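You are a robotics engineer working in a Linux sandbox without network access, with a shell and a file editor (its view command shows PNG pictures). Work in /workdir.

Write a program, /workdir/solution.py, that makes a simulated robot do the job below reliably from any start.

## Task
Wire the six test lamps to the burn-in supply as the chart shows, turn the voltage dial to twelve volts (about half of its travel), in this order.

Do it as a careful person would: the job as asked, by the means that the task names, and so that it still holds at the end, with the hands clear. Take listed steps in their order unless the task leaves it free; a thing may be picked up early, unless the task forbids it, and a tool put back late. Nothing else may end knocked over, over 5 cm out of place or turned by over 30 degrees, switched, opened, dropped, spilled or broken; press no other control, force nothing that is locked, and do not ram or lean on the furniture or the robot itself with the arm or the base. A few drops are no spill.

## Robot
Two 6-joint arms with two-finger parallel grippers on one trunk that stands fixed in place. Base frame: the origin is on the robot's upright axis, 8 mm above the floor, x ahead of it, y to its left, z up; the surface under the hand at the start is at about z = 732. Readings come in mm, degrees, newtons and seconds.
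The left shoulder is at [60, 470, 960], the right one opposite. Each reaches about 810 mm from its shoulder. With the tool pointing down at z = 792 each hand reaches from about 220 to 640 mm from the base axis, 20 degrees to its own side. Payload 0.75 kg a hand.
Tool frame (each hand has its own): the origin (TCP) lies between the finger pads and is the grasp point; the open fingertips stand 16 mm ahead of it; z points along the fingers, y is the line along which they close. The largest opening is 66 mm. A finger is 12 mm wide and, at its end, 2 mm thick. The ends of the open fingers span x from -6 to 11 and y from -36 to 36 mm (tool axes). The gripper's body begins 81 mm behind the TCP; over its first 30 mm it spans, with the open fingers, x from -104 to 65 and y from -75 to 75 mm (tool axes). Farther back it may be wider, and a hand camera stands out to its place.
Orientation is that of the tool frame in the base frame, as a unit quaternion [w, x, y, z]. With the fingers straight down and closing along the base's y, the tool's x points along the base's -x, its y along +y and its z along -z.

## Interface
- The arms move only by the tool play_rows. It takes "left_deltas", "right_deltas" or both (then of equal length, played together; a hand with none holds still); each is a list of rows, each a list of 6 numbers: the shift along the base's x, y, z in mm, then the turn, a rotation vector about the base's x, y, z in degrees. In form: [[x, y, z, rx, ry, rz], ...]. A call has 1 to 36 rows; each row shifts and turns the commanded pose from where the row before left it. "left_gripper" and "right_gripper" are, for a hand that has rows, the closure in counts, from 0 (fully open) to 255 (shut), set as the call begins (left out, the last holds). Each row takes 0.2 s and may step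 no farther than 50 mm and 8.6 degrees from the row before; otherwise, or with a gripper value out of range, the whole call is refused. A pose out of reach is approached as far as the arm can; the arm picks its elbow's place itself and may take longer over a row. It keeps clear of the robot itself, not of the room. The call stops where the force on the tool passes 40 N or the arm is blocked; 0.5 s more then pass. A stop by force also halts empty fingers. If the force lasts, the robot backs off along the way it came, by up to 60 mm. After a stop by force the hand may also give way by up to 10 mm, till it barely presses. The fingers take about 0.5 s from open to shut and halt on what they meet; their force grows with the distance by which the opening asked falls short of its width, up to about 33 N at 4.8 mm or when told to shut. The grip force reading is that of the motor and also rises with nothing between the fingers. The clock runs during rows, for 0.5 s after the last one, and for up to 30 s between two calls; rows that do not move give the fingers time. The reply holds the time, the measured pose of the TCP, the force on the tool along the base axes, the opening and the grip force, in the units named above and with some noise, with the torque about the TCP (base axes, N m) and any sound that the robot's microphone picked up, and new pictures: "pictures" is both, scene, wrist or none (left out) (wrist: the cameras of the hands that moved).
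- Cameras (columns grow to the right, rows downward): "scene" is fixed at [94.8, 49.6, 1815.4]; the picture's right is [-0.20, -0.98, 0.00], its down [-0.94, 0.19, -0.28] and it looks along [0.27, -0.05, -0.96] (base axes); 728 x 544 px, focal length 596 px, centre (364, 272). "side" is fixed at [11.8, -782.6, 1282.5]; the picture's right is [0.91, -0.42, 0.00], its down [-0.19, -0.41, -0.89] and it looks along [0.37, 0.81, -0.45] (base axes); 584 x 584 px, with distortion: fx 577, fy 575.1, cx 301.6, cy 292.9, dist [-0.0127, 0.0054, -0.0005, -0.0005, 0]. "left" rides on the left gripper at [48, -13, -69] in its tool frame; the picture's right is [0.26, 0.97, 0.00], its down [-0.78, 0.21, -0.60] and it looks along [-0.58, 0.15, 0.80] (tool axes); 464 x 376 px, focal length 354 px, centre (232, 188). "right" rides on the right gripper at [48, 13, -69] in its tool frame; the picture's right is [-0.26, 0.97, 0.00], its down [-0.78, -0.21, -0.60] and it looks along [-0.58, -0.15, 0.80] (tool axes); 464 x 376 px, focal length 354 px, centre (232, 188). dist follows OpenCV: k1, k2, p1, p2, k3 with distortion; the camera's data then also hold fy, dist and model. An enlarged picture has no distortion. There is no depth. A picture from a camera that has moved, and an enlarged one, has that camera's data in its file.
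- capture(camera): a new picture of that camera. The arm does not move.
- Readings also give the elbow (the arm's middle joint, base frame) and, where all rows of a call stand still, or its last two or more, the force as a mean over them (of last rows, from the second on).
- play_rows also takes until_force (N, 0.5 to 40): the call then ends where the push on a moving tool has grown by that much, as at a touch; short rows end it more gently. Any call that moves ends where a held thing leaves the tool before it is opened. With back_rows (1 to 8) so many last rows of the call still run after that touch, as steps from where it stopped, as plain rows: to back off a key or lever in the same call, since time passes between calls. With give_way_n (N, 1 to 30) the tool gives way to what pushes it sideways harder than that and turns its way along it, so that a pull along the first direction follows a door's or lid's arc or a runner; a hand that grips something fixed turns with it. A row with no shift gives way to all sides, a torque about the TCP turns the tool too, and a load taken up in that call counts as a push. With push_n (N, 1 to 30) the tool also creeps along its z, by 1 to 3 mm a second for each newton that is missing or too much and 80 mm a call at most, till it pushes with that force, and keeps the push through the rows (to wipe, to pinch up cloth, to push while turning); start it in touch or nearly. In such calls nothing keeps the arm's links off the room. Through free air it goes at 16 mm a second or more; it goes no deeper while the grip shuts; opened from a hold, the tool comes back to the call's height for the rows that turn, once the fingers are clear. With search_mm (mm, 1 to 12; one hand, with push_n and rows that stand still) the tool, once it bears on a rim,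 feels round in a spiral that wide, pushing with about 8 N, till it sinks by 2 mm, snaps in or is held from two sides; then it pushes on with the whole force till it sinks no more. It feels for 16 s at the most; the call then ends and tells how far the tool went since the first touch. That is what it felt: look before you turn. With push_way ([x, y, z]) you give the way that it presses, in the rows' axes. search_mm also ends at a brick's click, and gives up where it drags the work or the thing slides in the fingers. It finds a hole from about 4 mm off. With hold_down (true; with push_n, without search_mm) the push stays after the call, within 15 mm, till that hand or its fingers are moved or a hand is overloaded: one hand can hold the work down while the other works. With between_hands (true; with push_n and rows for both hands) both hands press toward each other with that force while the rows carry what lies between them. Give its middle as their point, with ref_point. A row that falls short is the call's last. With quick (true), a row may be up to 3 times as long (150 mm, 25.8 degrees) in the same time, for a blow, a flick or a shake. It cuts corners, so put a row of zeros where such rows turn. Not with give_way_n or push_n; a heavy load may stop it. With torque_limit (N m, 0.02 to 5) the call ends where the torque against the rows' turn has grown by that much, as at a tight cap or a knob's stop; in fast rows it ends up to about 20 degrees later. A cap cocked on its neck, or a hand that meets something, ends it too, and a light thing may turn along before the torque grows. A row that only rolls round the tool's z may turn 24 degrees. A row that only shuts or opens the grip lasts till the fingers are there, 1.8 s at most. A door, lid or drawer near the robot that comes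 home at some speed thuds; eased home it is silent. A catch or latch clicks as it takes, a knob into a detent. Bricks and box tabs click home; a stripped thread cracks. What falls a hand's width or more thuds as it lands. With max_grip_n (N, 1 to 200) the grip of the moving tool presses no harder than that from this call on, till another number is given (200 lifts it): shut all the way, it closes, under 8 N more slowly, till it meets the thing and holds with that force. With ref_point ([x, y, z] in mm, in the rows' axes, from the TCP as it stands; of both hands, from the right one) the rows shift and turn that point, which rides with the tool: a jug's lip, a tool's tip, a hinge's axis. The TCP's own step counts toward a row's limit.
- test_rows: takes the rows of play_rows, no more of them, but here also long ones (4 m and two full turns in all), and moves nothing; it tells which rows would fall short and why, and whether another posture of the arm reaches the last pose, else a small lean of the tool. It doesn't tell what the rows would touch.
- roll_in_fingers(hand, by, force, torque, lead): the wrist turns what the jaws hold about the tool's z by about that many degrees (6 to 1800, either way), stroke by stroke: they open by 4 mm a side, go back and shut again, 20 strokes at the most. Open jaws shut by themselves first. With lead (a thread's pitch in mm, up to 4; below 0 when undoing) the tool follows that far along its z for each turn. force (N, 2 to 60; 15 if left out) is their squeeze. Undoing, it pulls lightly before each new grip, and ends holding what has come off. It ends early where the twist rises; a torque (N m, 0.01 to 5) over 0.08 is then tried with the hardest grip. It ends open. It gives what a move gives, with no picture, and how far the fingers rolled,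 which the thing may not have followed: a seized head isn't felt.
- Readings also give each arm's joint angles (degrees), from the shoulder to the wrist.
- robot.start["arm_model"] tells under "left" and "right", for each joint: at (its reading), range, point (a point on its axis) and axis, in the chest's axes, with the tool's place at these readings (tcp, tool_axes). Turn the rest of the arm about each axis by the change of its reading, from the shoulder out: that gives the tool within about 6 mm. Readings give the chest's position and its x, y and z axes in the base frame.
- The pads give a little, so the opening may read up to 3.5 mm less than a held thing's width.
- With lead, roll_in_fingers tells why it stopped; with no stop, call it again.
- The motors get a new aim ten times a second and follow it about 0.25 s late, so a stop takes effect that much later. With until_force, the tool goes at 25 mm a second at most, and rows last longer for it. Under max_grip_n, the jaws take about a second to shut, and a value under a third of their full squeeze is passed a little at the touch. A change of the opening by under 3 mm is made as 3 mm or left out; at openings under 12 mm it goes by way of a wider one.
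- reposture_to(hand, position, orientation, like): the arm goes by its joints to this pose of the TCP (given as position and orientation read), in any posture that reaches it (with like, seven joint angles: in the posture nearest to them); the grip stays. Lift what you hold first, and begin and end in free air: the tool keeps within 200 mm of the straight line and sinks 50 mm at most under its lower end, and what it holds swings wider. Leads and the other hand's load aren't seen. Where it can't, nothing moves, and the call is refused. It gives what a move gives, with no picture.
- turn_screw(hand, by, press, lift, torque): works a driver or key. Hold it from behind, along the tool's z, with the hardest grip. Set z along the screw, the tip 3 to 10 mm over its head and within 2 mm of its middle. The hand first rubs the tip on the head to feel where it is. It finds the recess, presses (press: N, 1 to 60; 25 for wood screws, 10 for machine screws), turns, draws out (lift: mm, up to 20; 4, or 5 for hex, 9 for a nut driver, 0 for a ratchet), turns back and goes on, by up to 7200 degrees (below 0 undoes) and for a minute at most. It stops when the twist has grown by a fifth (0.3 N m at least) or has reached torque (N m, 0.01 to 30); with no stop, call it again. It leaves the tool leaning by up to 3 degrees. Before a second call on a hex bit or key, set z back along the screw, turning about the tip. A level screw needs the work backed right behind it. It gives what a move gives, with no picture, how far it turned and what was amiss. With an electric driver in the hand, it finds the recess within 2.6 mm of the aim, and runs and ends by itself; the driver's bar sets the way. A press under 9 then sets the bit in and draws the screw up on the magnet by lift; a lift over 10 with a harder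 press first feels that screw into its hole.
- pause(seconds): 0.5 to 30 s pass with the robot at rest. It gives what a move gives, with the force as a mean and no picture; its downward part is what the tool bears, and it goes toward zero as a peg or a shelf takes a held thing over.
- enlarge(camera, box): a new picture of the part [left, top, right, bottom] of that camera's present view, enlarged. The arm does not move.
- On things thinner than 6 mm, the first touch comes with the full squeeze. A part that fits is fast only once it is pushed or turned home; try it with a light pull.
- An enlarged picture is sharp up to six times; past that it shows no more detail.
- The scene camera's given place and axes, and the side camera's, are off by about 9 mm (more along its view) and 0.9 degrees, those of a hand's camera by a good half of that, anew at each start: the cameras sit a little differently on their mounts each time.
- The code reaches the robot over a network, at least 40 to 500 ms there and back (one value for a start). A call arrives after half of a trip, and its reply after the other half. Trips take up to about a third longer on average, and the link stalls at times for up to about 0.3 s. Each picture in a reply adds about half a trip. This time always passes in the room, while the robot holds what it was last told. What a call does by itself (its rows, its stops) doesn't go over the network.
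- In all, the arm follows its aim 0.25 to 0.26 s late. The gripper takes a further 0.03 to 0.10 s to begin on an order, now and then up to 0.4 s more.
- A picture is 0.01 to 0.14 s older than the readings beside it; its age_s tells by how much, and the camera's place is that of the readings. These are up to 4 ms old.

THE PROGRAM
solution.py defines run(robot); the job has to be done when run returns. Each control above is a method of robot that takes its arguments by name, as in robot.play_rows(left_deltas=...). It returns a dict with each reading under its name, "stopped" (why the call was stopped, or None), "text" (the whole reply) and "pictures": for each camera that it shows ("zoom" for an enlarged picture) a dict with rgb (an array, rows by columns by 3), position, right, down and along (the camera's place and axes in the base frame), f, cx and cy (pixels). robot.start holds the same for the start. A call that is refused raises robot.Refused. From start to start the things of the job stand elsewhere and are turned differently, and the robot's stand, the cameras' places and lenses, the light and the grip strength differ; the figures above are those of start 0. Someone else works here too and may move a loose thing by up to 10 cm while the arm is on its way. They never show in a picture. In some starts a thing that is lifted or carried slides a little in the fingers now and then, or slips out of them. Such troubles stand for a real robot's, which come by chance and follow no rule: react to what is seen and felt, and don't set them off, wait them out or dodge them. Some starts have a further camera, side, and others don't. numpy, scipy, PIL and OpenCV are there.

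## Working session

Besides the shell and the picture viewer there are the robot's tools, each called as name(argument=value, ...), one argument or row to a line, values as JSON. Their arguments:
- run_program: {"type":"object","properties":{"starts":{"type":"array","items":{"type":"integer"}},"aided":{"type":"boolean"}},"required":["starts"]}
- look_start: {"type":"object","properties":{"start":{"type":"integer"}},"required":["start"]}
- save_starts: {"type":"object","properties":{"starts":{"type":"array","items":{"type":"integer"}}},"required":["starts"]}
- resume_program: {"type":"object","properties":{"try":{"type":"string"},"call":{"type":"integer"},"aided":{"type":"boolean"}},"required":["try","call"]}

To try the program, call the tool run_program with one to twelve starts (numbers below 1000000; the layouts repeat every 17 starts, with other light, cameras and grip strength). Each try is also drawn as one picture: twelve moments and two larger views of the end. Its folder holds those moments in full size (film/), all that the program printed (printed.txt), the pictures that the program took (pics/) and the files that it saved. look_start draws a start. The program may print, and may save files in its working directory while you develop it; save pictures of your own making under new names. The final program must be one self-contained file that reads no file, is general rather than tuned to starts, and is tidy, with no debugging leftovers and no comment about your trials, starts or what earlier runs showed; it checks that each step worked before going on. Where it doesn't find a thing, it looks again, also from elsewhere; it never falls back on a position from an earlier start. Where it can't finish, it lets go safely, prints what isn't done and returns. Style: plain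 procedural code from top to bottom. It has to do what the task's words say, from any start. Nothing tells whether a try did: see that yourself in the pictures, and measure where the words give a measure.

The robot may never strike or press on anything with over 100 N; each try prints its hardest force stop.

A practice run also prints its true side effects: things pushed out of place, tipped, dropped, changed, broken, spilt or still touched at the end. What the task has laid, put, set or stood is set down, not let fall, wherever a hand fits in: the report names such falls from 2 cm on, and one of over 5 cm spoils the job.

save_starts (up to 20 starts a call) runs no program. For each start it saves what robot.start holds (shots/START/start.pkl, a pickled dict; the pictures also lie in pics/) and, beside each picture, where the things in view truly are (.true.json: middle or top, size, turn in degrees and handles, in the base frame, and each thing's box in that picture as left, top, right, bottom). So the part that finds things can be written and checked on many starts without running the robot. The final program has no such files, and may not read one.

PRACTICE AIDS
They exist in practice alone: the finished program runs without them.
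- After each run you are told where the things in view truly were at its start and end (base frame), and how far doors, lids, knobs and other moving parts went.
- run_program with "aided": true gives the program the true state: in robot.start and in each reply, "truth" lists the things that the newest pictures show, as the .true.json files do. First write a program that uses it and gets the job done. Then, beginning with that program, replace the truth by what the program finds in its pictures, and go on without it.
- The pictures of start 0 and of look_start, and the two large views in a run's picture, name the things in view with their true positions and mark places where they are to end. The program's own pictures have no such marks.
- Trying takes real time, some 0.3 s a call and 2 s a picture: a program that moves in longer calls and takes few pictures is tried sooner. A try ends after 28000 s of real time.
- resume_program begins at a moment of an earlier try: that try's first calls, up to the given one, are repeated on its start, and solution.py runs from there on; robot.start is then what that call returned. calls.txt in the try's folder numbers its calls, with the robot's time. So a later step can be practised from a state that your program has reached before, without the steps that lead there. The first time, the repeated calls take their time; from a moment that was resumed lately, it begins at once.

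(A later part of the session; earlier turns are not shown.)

```bash
cd /workdir; for s in 0 1; do echo == $s; grep -v "pin\|cal \|ranks" runs/012_start$s/notes.txt | cut -c1-210; done
```

```text
== 0
[23] fingers 76 [-0.5 1.2 -1.2 -0.1 0.4 -0.3]
[23] fingers 76 [ 0.3 0.2 0.1 -0.2 -0. 0.3]
[23] bench [479.1 -30.3 737.6 -0.8] [([ 1.3, -0.2, -0.6, -3.6, 0.2, -1.7]), ([ 1.3, -0.1, -0.9, -4.5, -0.5, -5.9])]
[28] survey  missing 0
[28] PLAN blue C left [-42.7 238.8 6.5 89.9] tilt 15.00 [-3.9 0. -4. ] roll -14 None
[30] rig left 97 97 [ 0.3 -0.3 0.1] [0.7 0.4 0.7]
[30] side [81.9] [ 0.2 2.4 0. -0.6 0. 0. ]
[32] both [82.5 90.2] [ 0.8 -1. -3.5 -0.6 0.3 -2.7]
[37] at [ 0.4 -0. 1.4 -0.3 -0.6 -0.1] 23.40
[38] width 11.90
[39] insert 0.70 0 [-116.3 31.9 125. ]
[44] own 20 20 [-0.2 0.1 0.1] obs 212 212 [ 0. 0.4 -0.5] plug [88.7] [-0.1 0.1 2.2 0. -1.7 -0. ]
[64] survey C missing 0
[64] PLAN blue 1 right [ -49.3 -224.7 6.5 -75.9] tilt 25.00 [-3.5 0. -3.1] roll 7 None
[66] rig right 82 82 [ 0.1 -0. -0.1] [0.9 0.4 0.7]
[66] side [79.7] [ 0.5 -1.8 0. 0.2 0. 0. ]
[68] both [82.8 89.4] [ 0.9 0.4 -3.1 -0.1 0.1 3.7]
[71] at [-0.5 0. 0.6 -0.2 -0.1 -0. ] 23.10
[72] width 11.90
[73] insert 8.86 24 [-62.4 203.4 87.7]
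[78] own 20 20 [ 0.2 -0.1 0.9] obs 270 273 [ 0.9 -0.7 -0.5] plug [88.5] [ 1.6 -0.1 1.6 0. 0.1 0. ]
[97] survey C1 missing 0
[97] PLAN red A left [-90.3 370.4 6.5 85.1] tilt 20.00 [-3.8 0. -3.3] roll 0 None
[99] rig left 53 54 [ 0.3 -0.8 -0.7] [1.3 1.2 2. ]
[99] side [77.5] [-0.2 1.8 0. 0.3 0. 0. ]
[101] both [81.3 93.1] [ 0.6 0. -3.3 3. 0.3 1.7]
[104] at [-0.5 0.8 -0. 0.1 0.3 -0.1] 22.80
[105] width 11.90
[106] insert 3.82 10 [-144.7 179.1 165.2]
[111] own 16 16 [ 0.1 -0.6 -0.2] obs 186 186 [-0.2 0.7 -0. ] plug [98.4] [-0.1 -0.6 0.1 -0. -0.8 0. ]
[136] survey C1A missing 0
[136] PLAN red 2 left [-103.3 -44.3 6.5 -84.8] tilt 25.00 [-4.7 0. -0.7] roll 0 None
[138] rig left 118 124 [ 1.2 0.6 -1.7] [0.8 0.9 1.8]
[138] side [76.6] [ 1. -2.9 0. 0.6 0. 0. ]
[140] both [86.3 90.3] [ 1. 0.2 -3.7 0.7 2.2 8.2]
[145] at [ 1.9 -0.8 -2.2 -0.1 -0.1 0. ] 22.80
[146] width 11.90
[147] insert 0.09 0 [-115.4 -110.8 121. ]
[152] own 39 39 [ 0.1 -0.1 0.3] obs 231 231 [ 0.3 0.2 -1.3] plug [99.6] [ 0.2 -0.1 1.5 0. -2.4 0. ]
[175] survey C1A2 missing 0
[175] PLAN yellow 4 right [-100.1 -369.6 6.5 -78.8] tilt 20.00 [-3.7 0. -3.6] roll 0 None
[177] rig right 35 35 [ 1.3 -0.8 -0.3] [2.6 2.6 3.3]
[177] side [83.4] [ 0.3 -1.4 0. 0.8 0. 0. ]
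[179] both [87.4 94. ] [ 0.9 1. -3.2 -1.3 -0.2 0.1]
[182] at [-0.6 -0.2 -0. -0.1 -0. 0.3] 22.80
[183] width 11.90
[184] insert 0.00 0 [-74.4 129.9 75.7]
[189] own 32 32 [-0.1 0.8 0.6] obs 251 251 [ 0.6 -0.7 0.1] plug [97.6] [ 0.4 0.8 -0.2 -0. -0.2 -0. ]
[214] survey C1A24 missing 0
[214] PLAN green E right [ -90.9 -238.3 6.5 -71.5] tilt 20.00 [-3.7 0. -3.6] roll 0 None
[216] rig right 98 98 [ 0. -0.6 -0.9] [0.9 0.8 1.4]
[216] side [84.2] [ 0.4 -1.6 0. 0.3 0. 0. ]
[218] both [86.5 93.1] [ 0.8 0.6 -3.1 -0.3 -0.3 3.1]
[221] at [ 1. 0.7 0.2 0.1 0. -0.2] 22.80
[222] width 11.90
[223] insert 2.52 -10 [-120.7 -138.8 151.3]
[228] own 41 43 [ 0.4 -0.2 0.1] obs 153 153 [-0.2 1.2 0.9] plug [91.2] [-0.4 -0.2 0.3 -0. -1. -0. ]
[252] survey C1A24E missing 0
[252] PLAN black F right [-142.6 -266.5 6.5 -83.6] tilt 20.00 [-3.7 0. -3.6] roll 0 None
[254] rig right 74 76 [ 1.7 -1.4 -2.2] [1.4 2.1 2.7]
[254] side [60.7] [-0.6 -2.6 0. 1. 0. 0. ]
[256] both [64.7 74.6] [ 0.9 1.3 -4.9 -2.2 -0.9 4.5]
[261] at [-2.4 -1. -0. -0.7 0.4 -0.2] 20.50
[262] width 11.90
[263] insert 5.00 -20 [-156.1 -160.3 119.8]
[268] own 14 14 [0.2 0.1 0.7] obs 156 156 [0.2 0.2 0.1] plug [98.] [ 0.5 0.2 2.5 0. -1.2 0. ]
[291] survey C1A24EF missing 0
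[291] PLAN black 5 right [-139.5 46.7 6.5 88. ] tilt 15.00 [-4.9 0. -0.4] roll 0 None
[293] rig right 49 49 [ 2.7 -2.3 -2.2] [2.4 2.5 3. ]
[293] side [58.7] [-1.6 1.7 0. -1.4 0. 0. ]
[295] both [61.9 61.4] [-0.7 -1.2 -3.4 -2.7 4.2 -5. ]
[300] at [-1. 0.8 -1.5 -0.6 0.5 -0.1] 22.80
[301] width 11.90
[302] insert 0.94 0 [-74.3 87.9 75.7]
[307] own 48 48 [ 0.2 -0.1 -0.2] obs 189 190 [ 0.3 -0.3 0.1] plug [92.7] [ 1.1 -0.1 5.1 0. 7.3 -0. ]
[328] survey C1A24EF5 missing 0
[328] PLAN white 3 right [-156.5 79.4 6.5 105.2] tilt 15.00 [-4.9 0. -0.4] roll 0 None
[330] rig right 82 83 [ 0.8 -0.5 -1.7] [1.4 2.1 3.1]
[330] side [55.5] [0.3 3. 0. 2.8 0. 0. ]
[332] both [57.3 83.4] [ 0.1 -0.2 -3.3 0.8 1.5 0.2]
[337] at [ 0.2 1.3 0.6 0.2 -0.1 -0. ] 22.40
[338] width 11.90
[339] insert 2.97 8 [-73.8 156.2 110. ]
[344] own 40 41 [0.6 0.3 0.3] obs 151 153 [ 0.5 -0.6 -0. ] plug [65.2] [ 6.1 0.3 0.1 -0. 0.5 -0. ]
[371] insert 2.25 8 [-96.5 153.3 102.7]
[377] FAILED insert
[382] survey C1A24EF5 missing 0
[382] PLAN white 3 right [-32.4 26.4 6.5 14.6] tilt 45.00 [ 0.7 0. -1.7] roll 0 None
[384] rig right 90 90 [ 1.6 0.2 -0.3] [1.9 0.9 0.8]
[384] side [58.3] [ 2.8 -9.3 0. -3.1 0. 0. ]
[386] both [69.8 9.2] [ 3.4 -4.9 7.5 -4.7 2. -5.7]
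[389] FAILED pick
[394] survey C1A24EF5 missing 0
[394] PLAN white D right [-189. -364.3 6.5 -74.6] tilt 20.00 [-3.7 0. -3.6] roll -7 None
[396] rig right 29 29 [ 3.2 -0.3 0.2] [3.1 4.2 4.8]
[396] side [70.6] [ 0.4 -2.2 0. -0.3 0. 0. ]
[398] both [71.7 91. ] [ 1.4 0.3 -3.6 -0.3 1.5 -0.7]
[402] at [ 0.7 0.2 0.1 0.4 -0.3 0.1] 22.80
[403] width 11.90
[404] insert 0.27 0 [-99.8 -60.1 75.7]
[409] own 23 23 [ 0.2 -0. 0.3] obs 144 144 [ 0.9 -0.5 0.3] plug [76.8] [ 0.1 -0. 1.5 0. -0.6 0. ]
[440] survey C1A24EF5D missing 0
[440] PLAN yellow B left [-192.7 141.8 6.5 92. ] tilt 15.00 [-4.9 0. -0.4] roll 0 None
[442] rig left 142 147 [ 0.9 1. -3.4] [1.4 2.2 4. ]
[442] side [87.9] [-0.1 2.8 0. 0.1 0. 0. ]
[444] both [89.7 95.9] [-0.2 -0.3 -3.3 0.8 -0.7 -1.6]
[449] STOPPED stopped in row 3 (left hand): the force on the tool passed its limit at 40 N (the readings are from after the stop); the commanded pose is now the measured one
[449] at [ 1. -2. 7.3 -0.4 -0.5 0.3] 22.40
[450] width 0.00
[453] FAILED pick
[458] survey C1A24EF5D missing 0
[458] PLAN white 3 right [-31.1 27.3 6.5 16.6] tilt 40.00 [-4.5 0. -0.6] roll 0 None
[460] rig right 90 90 [ 1.3 -0. -0.6] [1.8 0.9 0.7]
[460] side [61.7] [ 3.9 -10. 0. -3.9 0. 0. ]
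[462] both [71.2 11.9] [ 6.5 -6.5 5.5 -1.6 -3.1 -1.8]
[465] FAILED pick
[470] survey C1A24EF5D missing 0
[470] PLAN white 3 right [-31.1 27.3 6.5 16.4] tilt 40.00 [-4.3 0. -0.8] roll 0 None
[472] rig right 89 89 [ 1.2 -0.2 -0.6] [1.8 0.9 0.8]
[472] side [63.3] [ 2.6 -9.2 0. -6.8 0. 0. ]
[474] both [71.4 41.4] [ 1.6 -2.4 9.5 -3.9 1.2 -11.9]
[477] at [-0.3 -0.2 -0.4 0.1 -0. -0. ] 23.10
[478] width 0.00
[481] FAILED pick
[486] survey C1A24EF5D missing 0
[486] PLAN yellow B left [-197.9 141.4 6.5 96.7] tilt 15.00 [-4.9 0. -0.4] roll 7 None
[488] rig left 142 147 [ 0. 0.1 -0.5] [1.1 1.6 3.7]
[488] side [87.4] [-0.1 2.9 0. -0.4 0. 0. ]
[490] both [91.1 95.1] [-0.2 -0.4 -3.4 -0. -0.5 2.4]
[494] STOPPED stopped in row 3 (left hand): the force on the tool passed its limit at 46 N (the readings are from after the stop); the commanded pose is now the measured one
[494] at [ 1.1 -1.4 9.1 -0.4 -0.5 0.3] 22.40
[495] width 0.00
[498] FAILED pick
[503] survey C1A24EF5D missing 0
[503] PLAN green 6 right [-179.4 133.7 6.5 101.7] tilt 20.00 [-5. -0. 0.] roll 0 None
[505] rig right 152 156 [ 2.3 -2.2 -2.5] [1.9 1.6 3.2]
[505] side [63.3] [0.2 3. 0. 0.5 0. 0. ]
[507] both [61.4 92.5] [-0.4 -0.5 -2.8 -0.1 -0.2 0.4]
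[511] STOPPED stopped in row 3 (right hand): the force on the tool passed its limit at 40 N (the readings are from after the stop); the commanded pose is now the measured one
[511] at [ 2.2 -2. -5.2 -0. -0.2 -0.7] 23.10
[512] width 11.90
[513] insert 0.00 0 [-99.8 34.8 75.6]
[518] own 39 39 [ 0.1 -0.3 -0. ] obs 175 176 [0.1 0.4 0.1] plug [87.1] [ 0.5 -0.3 -0.2 -0. 0.6 -0. ]
[538] survey C1A24EF5D6 missing 0
[538] PLAN yellow B left [-203.2 143.2 6.5 95.3] tilt 15.00 [-3.9 0. -4. ] roll 7 None
[540] rig left 153 162 [ 0.8 0.1 -3.7] [1.2 1.6 3.8]
[540] side [79.6] [0.1 3.2 0. 1.6 0. 0. ]
[542] both [89.3 95. ] [-0.1 -0.3 -3.7 0.8 0.5 1.3]
[545] at [ 0.4 0.1 0.5 -0.1 0.1 -0.3] 22.80
[546] width 11.90
[547] insert 1.43 0 [-116.3 126.9 125. ]
[552] own 33 33 [ 0.3 -0.2 -0.1] obs 156 156 [-0.2 -0.7 -0.1] plug [97.8] [ 0.3 -0.2 0.9 0. -1.1 -0. ]
[572] survey C1A24EF5D6B missing 0
[572] PLAN white 3 left [-17.2 48.6 6.5 43.4] tilt 20.00 [-3.7 0. -3.6] roll -21 None
[574] rig left 74 74 [ 0.9 -0.5 -0.2] [1.9 2. 1.2]
[574] side [63.2] [-0.3 0.5 0. 4.5 0. 0. ]
[576] both [65.3 92.4] [ 0.1 -0.1 -0.7 0. 4.7 4.3]
[581] at [ 0.4 -0.7 -1.1 0.1 -0.2 -0.2] 23.40
[582] STOPPED stopped in row 1 (left hand): the force on the tool passed its limit at 48 N (the readings are from after the stop); the commanded pose is now the measured one
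[582] width 13.20
[583] insert 3.20 -8 [ -69.8 -114.4 102. ]
[588] own 25 25 [ 0.2 -0.2 0.2] obs 155 156 [ 0.3 0.7 -0.4] plug [60.5] [ -5.1 -0.2 -3.6 -0. -14. 0. ]
[594] FAILED insert
[595] STOPPED stopped in row 5 (left hand): the force on the tool passed its limit at 40 N (the readings are from after the stop); the commanded pose is now the measured one
[599] survey C1A24EF5D6B missing 1
== 1
[23] fingers 76 [ 0.1 0.8 0.4 0.1 0.3 -0.2]
[23] fingers 76 [-0.5 0. -0.1 0.3 0.3 -0.2]
[23] bench [525.5 41.8 737.6 -2. ] [([-0.3, -0.1, -0.6, 1.1, -2.3, 1.2]), ([-0.6, -0.2, -0.3, 1.6, -2.4, 4.4])]
[28] survey  missing 0
[28] PLAN red 2 left [ -27.7 -120.4 6.5 -87.5] tilt 25.00 [-3.5 0. -3.1] roll 28 None
[30] rig left 211 211 [ 0.1 -0.2 -0.6] [0.5 0.2 0.4]
[30] side [77.3] [-1.4 -1.4 0. 1.8 0. 0. ]
[32] both [79.4 90.2] [-1. 1. -3. 4.5 3.1 -7.3]
[37] at [ 1.6 -0.6 1.3 -0.5 -0.7 0.1] 23.00
[38] width 0.00
[41] FAILED pick
[46] survey  missing 0
[46] PLAN white 3 left [-177.8 108.3 6.5 93.6] tilt 20.00 [-3.7 0. -3.6] roll 0 None
[48] rig left 45 45 [0.1 1.4 0.5] [7.4 4.2 5.2]
[48] side [78.2] [-0.4 1.4 0. 1.1 0. 0. ]
[50] both [77.9 96.1] [-0.7 -0.4 -2. 0.3 0.9 -3.1]
[53] at [-0.1 0.8 0.2 0.2 0.1 -0.1] 22.60
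[54] width 12.10
[55] insert 0.66 0 [-101.7 -120. 79.6]
[60] own 43 43 [ 0.2 -0.2 0.4] obs 198 198 [ 0.2 0.1 -1.1] plug [87.3] [ 0.6 -0.2 -1.5 0. 0.1 -0. ]
[75] STOPPED stopped in row 4 (left hand): the force on the tool passed its limit at 40 N (the readings are from after the stop); the commanded pose is now the measured one
[78] insert 0.57 0 [-101.7 -120. 79.6]
[83] own 48 48 [ 0.4 -0. 0.8] obs 207 207 [ 0.3 0.2 -0.9] plug [87.3] [ 0.4 -0. 0.4 -0. 0.2 -0. ]
[101] STOPPED stopped in row 3 (left hand): the force on the tool passed its limit at 40 N (the readings are from after the stop); the commanded pose is now the measured one
[104] STOPPED stopped in row 2 (left hand): the force on the tool passed its limit at 40 N (the readings are from after the stop); the commanded pose is now the measured one
[104] insert 0.55 0 [-101.7 -120. 79.6]
[109] own 32 32 [0.4 0. 0.6] obs 191 191 [-0. 0.1 -1.5] plug [90.8] [ 0.2 0. 0.1 -0. -1.1 0. ]
[133] survey 3 missing 0
[133] PLAN black F right [ -99.8 -333.7 6.5 -88.1] tilt 15.00 [-3.9 0. -4. ] roll 0 None
[135] rig right 124 124 [ 0.9 0.3 -1.2] [0.9 0.8 1.6]
[135] side [62.1] [-2.8 -2.9 0. 5.3 0. 0. ]
[137] both [65.3 71.9] [-2.1 0.9 -4.4 0.7 -3.7 1.2]
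[140] at [ 0.3 -0.2 -0.1 0.1 0. -0.1] 22.20
[141] width 12.10
[142] insert 1.48 0 [-136.2 -178.4 176.1]
[147] own 28 28 [ 0.1 -0. -0.2] obs 222 222 [-1. -0.8 0.3] plug [89.3] [ 0.4 -0. 0.5 0. 0. 0. ]
[168] survey 3F missing 0
[168] PLAN blue C left [-49.7 222.1 6.5 94.8] tilt 20.00 [-3.7 0. -3.6] roll -14 None
[170] rig left 83 83 [ 0.4 0.2 -1.2] [0.9 0.5 0.8]
[170] side [77.6] [ 3.1 1.4 0. -0.4 0. 0. ]
[172] both [77.1 86.7] [ 2.9 -0.6 -2.6 -0.6 1.2 -3.6]
[175] at [ 0.2 -1.1 0.3 -0.1 0. -0.2] 23.00
[176] width 12.10
[177] insert 0.00 0 [-102.1 66.3 89.1]
[182] own 34 34 [-0.1 0.2 0.5] obs 170 170 [-0.1 0.2 -2.1] plug [94.9] [ 0.2 0.2 0.4 0. -1.4 -0. ]
[208] insert 0.00 0 [-102.1 66.3 89.1]
[213] own 40 40 [ 0. -0.2 0.9] obs 172 172 [-0.3 -0.4 -2.3] plug [95.] [ 0.2 -0.2 0.3 -0. -1.1 0. ]
[237] survey 3FC missing 0
[237] PLAN blue 1 right [ -37.3 -233.5 6.5 -87.7] tilt 10.00 [-4.2 0. -4.4] roll 21 [-175. -60. 6.5 0. ]
[239] rig right 84 84 [ 0. 0. -0.4] [0.9 0.4 0.6]
[239] side [79.2] [-0.2 -1.6 0. 0.3 0. 0. ]
[241] both [81.4 89.1] [-0.3 0.6 -2.6 0.9 1.2 2.8]
[246] at [-1.3 -0.6 1.3 0.2 0.1 0.7] 24.20
[247] width 12.10
[258] survey 3FC missing 0
[258] PLAN green E right [ -70.5 -169.7 6.5 -64. ] tilt 20.00 [-3.7 0. -3.6] roll 0 None
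[260] rig right 285 285 [ 0.6 0.1 -0.5] [0.9 0.6 0.8]
[260] side [86.8] [ 0.5 -1.7 0. 0.3 0. 0. ]
[262] both [89. 92.5] [-0.4 1.3 -3.3 0. -0.8 3.1]
[265] at [-0.6 -0.9 0.7 -0.1 0.1 -0. ] 22.60
[266] width 12.10
[267] insert 0.01 0 [-109.9 -133.1 147.7]
[272] own 31 31 [0.1 0.1 0. ] obs 209 211 [-1.3 0.5 0.5] plug [86.9] [-0.3 0.1 0.1 0. -0.5 -0. ]
[299] STOPPED stopped in row 3 (right hand): the force on the tool passed its limit at 40 N (the readings are from after the stop); the commanded pose is now the measured one
[302] STOPPED stopped in row 2 (right hand): the force on the tool passed its limit at 40 N (the readings are from after the stop); the commanded pose is now the measured one
[302] insert 0.00 0 [-109.9 -133.1 147.7]
[307] own 21 21 [ 0.3 -0.1 0.2] obs 197 197 [-0.8 0.6 0.9] plug [90.1] [ 1. -0.1 -1.3 0. 6.6 -0. ]
[332] insert 1.31 0 [-109.9 -133.1 147.7]
[337] own 31 31 [ 0.5 -0.1 0.3] obs 199 199 [-0.8 0.1 0.5] plug [90.2] [ 0.2 -0. 0.3 0. -0.9 -0. ]
[358] survey 3FCE missing 0
[358] PLAN red A left [-87.8 361.2 6.5 93.1] tilt 15.00 [-3.9 0. -4. ] roll 0 None
[360] rig left 78 78 [-0.1 -0.7 -1.2] [1. 0.8 1.6]
[360] side [78.2] [2.9 2.5 0. 3.8 0. 0. ]
[362] both [80.6 93.6] [ 3.2 -0.7 -3.2 2.9 -0.1 0.9]
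[365] at [ 0.2 -0.8 -0.3 -0.1 -0. -0.2] 23.00
[366] width 12.10
[367] insert 0.35 0 [-189.6 95.6 146.5]
[372] own 21 21 [ 0.5 -0.3 0.6] obs 209 209 [-0.8 -1.6 -1.7] plug [98.5] [-0. -0.3 0. -0. -0. 0. ]
[398] survey 3FCEA missing 0
[398] PLAN white D right [-141.3 -391. 6.5 -85.3] tilt 20.00 [-3.7 0. -3.6] roll 0 None
[400] rig right 93 94 [ 3.3 -1.6 -2.6] [2.1 1.1 2.4]
[400] side [80.6] [ 1. -2.1 0. -0.1 0. 0. ]
[402] both [82.7 96.1] [ 1. 1.2 -3.6 0.5 0.5 2.6]
[405] at [ 0.7 0.7 0.8 0.1 -0.2 0. ] 22.60
[406] width 12.10
[407] insert 0.00 0 [-93.1 -59. 74.2]
[412] own 18 18 [0.2 0. 0.1] obs 149 150 [ 2. -1.3 0.1] plug [75.5] [-0.2 0. -0.4 -0. -0.3 -0. ]
[433] survey 3FCEAD missing 0
[433] PLAN yellow B left [-215.2 210.1 6.5 93. ] tilt 15.00 [-3.9 0. -4. ] roll 0 None
[435] rig left 0 0 [0. 0. 0.] [8. 8. 8.]
[435] side [82.] [ 0.9 2.5 0. -1.9 0. 0. ]
[437] both [85.4 96.1] [ 1. -0.8 -3.7 -1.2 -0.7 -3. ]
[440] at [-0.7 -0.5 -0.3 -0. -0. 0. ] 23.00
[441] width 12.10
[442] insert 0.57 0 [-128.3 125.1 126.2]
[447] own 26 26 [ 0.5 -0.1 0.6] obs 149 150 [-0.7 -0.7 -1.6] plug [98.5] [ 0.4 -0.2 0.2 -0. 0.3 -0. ]
[470] survey 3FCEADB missing 0
[470] PLAN green 6 left [-64.4 117.9 6.5 58.8] tilt 20.00 [-4.4 0. -1.6] roll 0 None
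[472] rig left 44 44 [ 0.1 0.3 -0.1] [4.1 2.7 2.3]
[472] side [76.1] [2.7 3.2 0. 0.9 0. 0. ]
[474] both [77.3 82.4] [ 2.6 0.5 -2.9 1.1 2.5 8.1]
[479] at [ 1.4 -1.3 2.7 -0.4 -0.7 0.1] 22.60
[480] width 12.10
[481] insert 11.58 -32 [ -80.1 -195.3 92.5]
[486] own 34 35 [-0.1 -0. 0.7] obs 186 186 [ 1.4 -0. -0.5] plug [89.6] [ 0.7 -0. 0.6 0. -2.9 0. ]
[512] STOPPED stopped in row 3 (left hand): the force on the tool passed its limit at 40 N (the readings are from after the stop); the commanded pose is now the measured one
[515] insert 13.19 -32 [ -80.1 -195.3 92.5]
[520] own 41 41 [ 0.2 -0.2 0.8] obs 209 209 [ 0.7 -0.2 -0.3] plug [91.6] [-2. -0.1 -1.5 -0. 13.5 -0. ]
[540] survey 3FCEADB6 missing 0
[540] PLAN black 5 right [-132.6 29.8 6.5 77.6] tilt 30.00 [-3.4 0. -2.8] roll 0 None
[542] rig right 178 180 [ 0.2 -0.8 -2.2] [0.8 1. 2.1]
[542] side [65.2] [ 1.3 4.4 0. -7. 0. 0. ]
[544] both [66.8 72.6] [ 3.3 0. -4.7 -6.3 1.4 -8.4]
[549] at [ 0.4 1.2 1.9 0.5 -0.3 0.2] 22.60
[550] width 12.10
[551] insert 2.62 8 [-93.1 78. 74.2]
[556] own 38 39 [ 0.1 -0. 0.1] obs 206 206 [ 0.5 0.5 -0.5] plug [79.3] [ 1.2 0. 2.1 -0. -2.1 0. ]
[577] survey 3FCEADB65 missing 0
[577] PLAN blue 1 left [-150.8 -106.2 6.5 31. ] tilt 15.00 [-4.9 0. -0.4] roll -21 None
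[579] rig left 10 10 [0.4 0.3 0.4] [6.8 4.7 5. ]
[579] side [56.5] [ 0.9 -2.6 0. -7.4 0. 0. ]
[581] both [66. 55.3] [ 0.9 -2.7 -0. -15. 4.5 -20.2]
[584] at [ 1.5 -1.1 -1.6 0.1 -0.2 -0.2] 23.00
[585] width 4.30
[588] FAILED pick
[593] survey 3FCEADB65 missing 0
[593] PLAN red 2 left [-97.4 -74.8 6.5 -81.9] tilt 20.00 [-5. -0. 0.] roll 0 None
[595] rig left 127 127 [ 1.1 -0.9 -2. ] [1.1 1.2 1.7]
[595] side [60.7] [ 2.7 2.1 0. -2.1 0. 0. ]
[597] both [60.8 63.4] [ 2.8 -0.1 1.8 0.9 3.6 -1. ]
[602] at [ 4.1 -0.7 3.5 -0.7 -0.5 0.7] 23.00
[603] width 9.80
[606] FAILED pick
[611] survey 3FCEADB65 missing 0
[611] PLAN blue 1 left [-134.8 -113.3 6.5 38.1] tilt 15.00 [-4.9 0. -0.4] roll -21 None
[613] rig left 26 27 [0.9 0.9 0.8] [6.5 4.2 4.9]
[613] side [51.] [-1.1 -2.8 0. -6.7 0. 0. ]
[615] both [53.3 85.9] [-1.4 -3.8 2.5 -9.9 -8.1 -3.7]
[619] at [ 0.5 -0.5 -0.4 0.2 -0.1 0.4] 22.60
[620] width 12.10
[621] insert 0.00 0 [-101.6 -36. 79.8]
[626] own 47 47 [ 0.3 -0.2 0.4] obs 196 196 [ 0.6 0.1 -0.6] plug [86.9] [ -0.7 -0.2 -0.6 0. -11.3 -0. ]
[646] survey 3FCEADB651 missing 1
[646] PLAN yellow 4 left [-221.5 -125.7 6.5 -104.7] tilt 20.00 [-4.5 0. -1.2] roll 0 None
[648] rig left 39 42 [0.7 1. 1.1] [7.5 5.3 5.4]
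[648] side [80.3] [ 1. -2.5 0. 2.5 0. 0. ]
[650] both [86.5 93.5] [-0.2 0.2 -3.6 1.2 1.2 6.8]
[655] at [ 0.4 -0.4 -0. 0.2 0.5 0.1] 22.60
[656] width 12.10
[657] insert 3.45 -8 [-101.6 -162. 79.8]
[662] own 46 46 [ 0.3 -0.3 0.4] obs 159 160 [ 0.3 -0.4 0.1] plug [99.5] [ 0. -0.3 0.1 0. -2.7 -0. ]
[677] STOPPED stopped in row 4 (left hand): the force on the tool passed its limit at 40 N (the readings are from after the stop); the commanded pose is now the measured one
[680] insert 4.20 -8 [-101.6 -162. 79.8]
[685] own 38 38 [ 0.7 -0.2 0.5] obs 150 150 [ 0.3 -0.8 0.1] plug [99.6] [ 0.1 -0.2 0.3 0. -0.4 -0. ]
[712] insert 4.33 -8 [-101.6 -162. 79.8]
[717] own 36 36 [ 0.6 -0.2 0.4] obs 151 151 [ 0.4 -0.7 0. ] plug [99.5] [-0.5 -0.2 0.4 0. -2.5 -0. ]
[747] STOPPED stopped in row 3 (left hand): the force on the tool passed its limit at 40 N (the readings are from after the stop); the commanded pose is now the measured one
[750] insert 7.82 -8 [-101.6 -162. 79.8]
[755] own 39 39 [0.5 0.1 0.4] obs 145 146 [ 0.2 -0.7 0. ] plug [99.6] [-0.1 0.1 -0. -0. 0.5 0. ]
[768] STOPPED stopped in row 4 (left hand): the force on the tool passed its limit at 40 N (the readings are from after the stop); the commanded pose is now the measured one
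[777] FAILED insert
[782] weak red 0.61 [-84.4 -53.5 6.5 -87.7]
[782] survey 3FCEADB651 missing 0
[782] PLAN red 2 left [-84.4 -53.5 6.5 -87.7] tilt 20.00 [-5. -0. 0.] roll 0 None
[784] rig left 56 56 [ 1.4 -0. -0.8] [1.9 1.3 1.8]
[784] side [72.4] [12.1 8.6 0. 1.3 0. 0. ]
[786] both [75.1 44.5] [11.9 7.4 1. -6.9 -8.2 4. ]
[791] at [ 3.4 0.5 1.6 -0.4 -0.4 0. ] 23.80
[792] width 2.70
[795] FAILED pick
[800] survey 3FCEADB651 missing 0
[800] PLAN red 2 left [-75.2 -72.2 6.5 -88.5] tilt 20.00 [-5. -0. 0.] roll 7 None
[802] rig left 110 110 [ 1.4 0. -0.8] [1.3 0.8 1.3]
[802] side [83.7] [ 1.4 -0.8 0. -6.3 0. 0. ]
[804] both [84.1 80. ] [ 1.8 0.4 -1.5 1.9 10.4 2.9]
[809] at [ 1.7 -0.7 1.5 -0.3 -0.4 -0.1] 23.00
[810] width 0.00
[813] FAILED pick
[818] survey 3FCEADB651 missing 0
[818] PLAN red 2 left [-72.6 -72.1 6.5 -86.2] tilt 15.00 [-4.9 0. -0.4] roll 14 None
[820] rig left 113 113 [ 1. -0.3 -0.6] [1.3 0.8 1.2]
[820] side [80.5] [ 0.5 -0. 0. -2. 0. 0. ]
[822] both [83.2 78.6] [ 0.8 0.6 -1. 2.7 6.8 14.8]
[825] at [-0.4 -0.4 0.6 -0.1 -0.1 -0. ] 23.00
[826] width 2.70
[829] FAILED pick
[834] survey 3FCEADB651 missing 0
```

View /workdir/runs/012_start0/film.png

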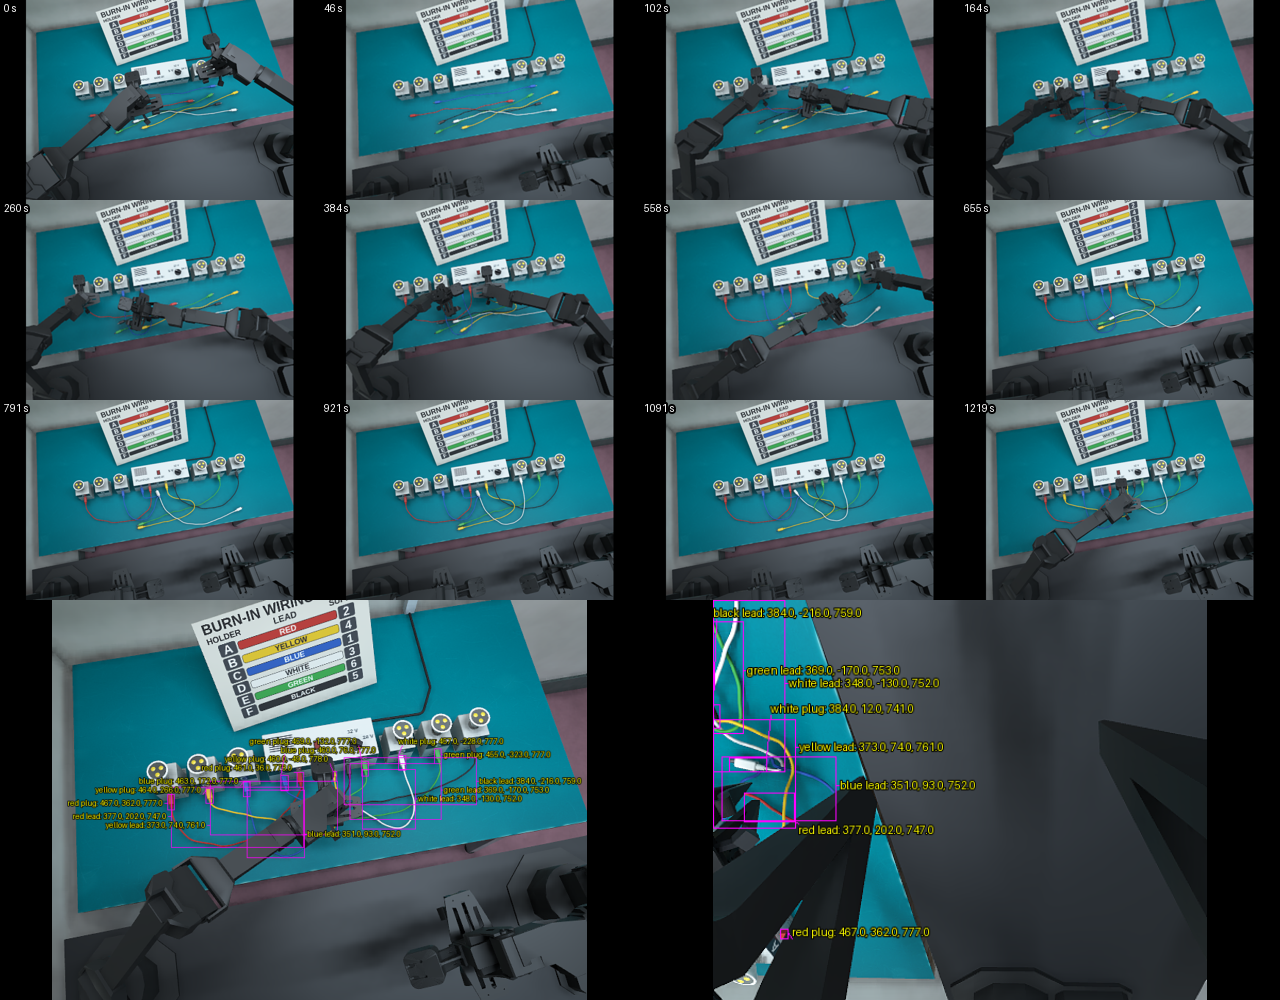

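```bash
cd /workdir && cat > nt.py <<'E'
import sys,re
run,a,b=sys.argv[1],int(sys.argv[2]),int(sys.argv[3]);pat=sys.argv[4] if len(sys.argv)>4 else '.'
for l in open(f'/workdir/runs/{run}/notes.txt'):
    n=int(l[1:l.index(']')])
    if a<=n<=b and re.search(pat,l):print(re.sub(r'stopped in row (\d+) \((\w+) hand\): the force on the tool passed its limit at (\d+) N.*',r'row \1 \2 \3N',l.rstrip())[:200])
E
python nt.py 012_start1 60 130 ; python nt.py 012_start1 182 232 pin
```

```text
[60] own 43 43 [ 0.2 -0.2 0.4] obs 198 198 [ 0.2 0.1 -1.1] plug [87.3] [ 0.6 -0.2 -1.5 0. 0.1 -0. ]
[65] pin [-1.4 0.4 -0.4 -0. -0.1 0. ] [-12. 13. 2.] 0.00
[66] pin [ 0.6 0.4 -0.4 0.1 0. -0. ] [-14. 14. 2.] 0.00
[67] pin [ 1.1 0.1 -0.8 -0. 0.3 -0.1] [-11. 8. 4.] 0.86
[68] pin [ 2. 0.6 -0.9 -0.1 0.4 -0.2] [-14. 9. 4.] 4.47
[69] pin [ 2.8 0. -0.8 -0. 0.3 0.2] [-21. 15. 2.] 6.00
[70] pin [ 3.6 -0.3 -0.6 -0.2 0.1 0.3] [-20. 14. 3.] 6.00
[71] pin [ 3.8 -0.4 -0.6 -0.1 0.1 0.2] [-16. 6. 3.] 9.19
[72] pin [ 4.3 -0.4 -0.5 -0.1 0.1 0.2] [-17. 3. 2.] 13.33
[73] pin [ 5.2 -0.8 -0.7 -0. 0. -0.4] [-29. 12. 3.] 16.91
[74] pin [ 5.7 -0.7 -0.9 -0.3 0. 0.6] [-33. 14. 4.] 19.75
[75] STOPPED row 4 left 40N
[78] insert 0.57 0 [-101.7 -120. 79.6]
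[83] own 48 48 [ 0.4 -0. 0.8] obs 207 207 [ 0.3 0.2 -0.9] plug [87.3] [ 0.4 -0. 0.4 -0. 0.2 -0. ]
[88] pin [-0.5 -0.2 -0.6 0. 0.1 -0.2] [-13. 14. 2.] 0.00
[89] pin [ 1. -0.5 -0.8 -0. 0.1 0. ] [-12. 13. 2.] 0.00
[90] pin [ 2.2 -0.6 -1. 0.2 0.3 0.1] [-17. 15. 3.] 1.73
[91] pin [ 2.7 -0.2 -0.7 0.2 0.3 -0. ] [-18. 13. 3.] 4.04
[92] pin [ 2.8 -0.2 -0.8 0.1 0.3 0.2] [-7. -3. 5.] 6.00
[93] pin [ 2.8 -0.2 -0.8 0.1 0.3 0.2] [-8. -3. 5.] 6.00
[94] pin [ 3.2 -0.9 -3.5 -0.2 -0. -0.1] [ 0. -11. 6.] 6.00
[95] pin [ 3.3 -1. -3.5 -0.2 -0. -0.1] [-9. -6. 3.] 9.74
[96] pin [ 4.9 -0.4 -2.5 -0.3 -0. -0.1] [-25. 11. -1.] 14.05
[97] pin [ 5.8 -0.4 -2.5 -0.3 0.2 0.4] [-29. 12. 1.] 15.67
[98] pin [ 6.4 -0.6 -2.6 0.1 0.3 -0. ] [-34. 14. 2.] 18.70
[99] pin [ 6.8 -0.5 -2.5 -0.3 0.2 0.4] [-22. -2. 2.] 22.10
[100] pin [ 6.9 -0.7 -2.5 -0.1 0.2 0. ] [-32. 6. 3.] 25.87
[101] STOPPED row 3 left 40N
[104] STOPPED row 2 left 40N
[104] insert 0.55 0 [-101.7 -120. 79.6]
[109] own 32 32 [0.4 0. 0.6] obs 191 191 [-0. 0.1 -1.5] plug [90.8] [ 0.2 0. 0.1 -0. -1.1 0. ]
[114] pin [-0.9 0.6 0. 0. 0.1 0.3] [-13. 14. 2.] 0.00
[115] pin [ 1.5 -0.2 0.1 0. 0.2 0.3] [-15. 14. 2.] 0.00
[116] pin [ 2.3 -1.2 -0.4 0.2 0.2 -0.3] [-17. 16. 3.] 0.27
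[117] pin [ 2.5 -1.2 -0.7 0.2 0.3 -0.1] [-18. 13. 4.] 3.28
[118] pin [ 4.4 -0.1 -0.6 -0.1 0.3 0.2] [-7. -2. 4.] 6.00
[119] pin [ 4.6 -0.1 -0.6 -0.1 0.3 -0. ] [-16. 6. 5.] 7.10
[120] pin [ 4.9 -0.2 -0.7 -0.1 0.3 0.2] [-22. 8. 4.] 11.25
[121] pin [ 5.6 -0.5 -0.6 -0.5 0.2 0.4] [-23. 6. 4.] 15.19
[122] pin [ 6.2 -0.5 -0.5 -0.5 0. 0.1] [-24. 4. 3.] 18.38
[123] pin [ 6.5 -0.5 -0.6 -0.3 0.1 -0.2] [-34. 11. 2.] 21.78
[124] pin [ 8.4 -0.6 -0.6 0.1 -0.1 -0.2] [-33. 8. 1.] 25.76
[125] pin [ 9.8 -0.6 -0.6 -0.1 -0.1 -0.1] [-35. 9. 2.] 26.92 snap
[187] pin [-2. 0.1 -1. -0.1 0.3 0.3] [-11. 6. 2.] 0.00
[188] pin [-0.1 -0.1 -0.9 -0.1 0.3 0.3] [-11. 6. 2.] 0.00
[189] pin [ 1.6 0.1 -1.5 0.3 0.3 0.2] [-13. 6. 3.] 1.04
[190] pin [ 1.6 -0. -1.5 0.2 0.3 -0.1] [-15. 5. 4.] 2.49
[191] pin [ 1.8 0. -1.8 -0. 0.4 -0. ] [-14. 2. 6.] 6.00
[192] pin [ 1.8 0. -1.8 -0. 0.4 -0. ] [-13. 2. 5.] 6.00
[193] pin [ 1.8 0. -1.8 -0. 0.4 -0. ] [-13. 1. 3.] 6.00
[194] pin [ 1.7 -0.1 -2. 0.1 0.1 -0.1] [-5. -4. 6.] 6.00
[195] pin [ 1.7 -0.1 -2. 0.1 0.1 -0.1] [-6. -4. 3.] 6.00
[196] pin [ 1.7 0. -2.2 0.1 0.2 0.1] [-1. -6. 2.] 6.00
[197] pin [ 1.7 0. -2.2 0.1 0.2 0.1] [-1. -6. 1.] 6.00
[198] pin [ 1.7 -0. -2.2 0.1 0. 0.1] [-3. -4. -1.] 6.00
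[199] pin [ 1.7 0. -2.2 0.1 0.2 0.1] [-0. -5. -1.] 6.00
[200] pin [ 1.7 0. -2.2 -0.1 -0.1 -0.4] [ 4. -8. -3.] 6.00
[201] pin [ 2.1 0.3 -1.7 0.1 -0.3 -0.5] [ 5. -8. -8.] 6.00
[202] pin [ 1.9 1.3 -0.9 0.2 -0.2 -0.3] [ 1. -5. -11.] 6.00
[203] pin [0.8 2.2 0.5 0.4 0.6 0.3] [-4. -1. -9.] 6.00
[204] pin [ 1.4 0.9 0.7 -0.2 0.2 0.9] [ 4. -6. -6.] 6.00
[205] pin [ 2. 0.4 0.4 -0.2 -0.1 0.2] [ 4. -6. -4.] 6.00
[218] pin [-1.5 0. 0.3 -0. -0.1 0.1] [-11. 6. 2.] 0.00
[219] pin [ 0.6 0. -0.5 0.1 -0.1 0.1] [-11. 6. 2.] 0.00
[220] pin [ 1.1 -0.1 -0.3 0.1 0.2 0. ] [-11. 5. 3.] 0.70
[221] pin [ 2.6 -0. -0.8 -0.3 0.4 -0.2] [-10. 1. 6.] 4.33
[222] pin [ 2.6 -0.1 -0.9 -0.1 0.4 0.3] [-21. 7. 4.] 6.00
[223] pin [ 2.9 -0.1 -0.8 -0.1 0.3 0.4] [-7. -2. 7.] 6.00
[224] pin [ 3.5 -0.2 -0.5 0.1 0. 0.2] [-9. -1. 6.] 6.00
[225] pin [ 4.8 -0.2 0.1 0. -0.3 -0.1] [-10. -1. 4.] 9.56
[226] pin [ 4.9 -0.2 0.1 0. -0.3 -0.1] [-25. 7. 3.] 11.64
[227] pin [ 5.6 -0.2 -0.1 -0.4 -0. -0.2] [-29. 6. 5.] 15.96
[228] pin [ 6.7 -0.1 -0.2 -0.3 0.2 0.2] [-31. 5. 6.] 19.21
[229] pin [10.4 -0.3 -0. -0.3 -0. 0. ] [-29. 4. 2.] 21.76 snap
```

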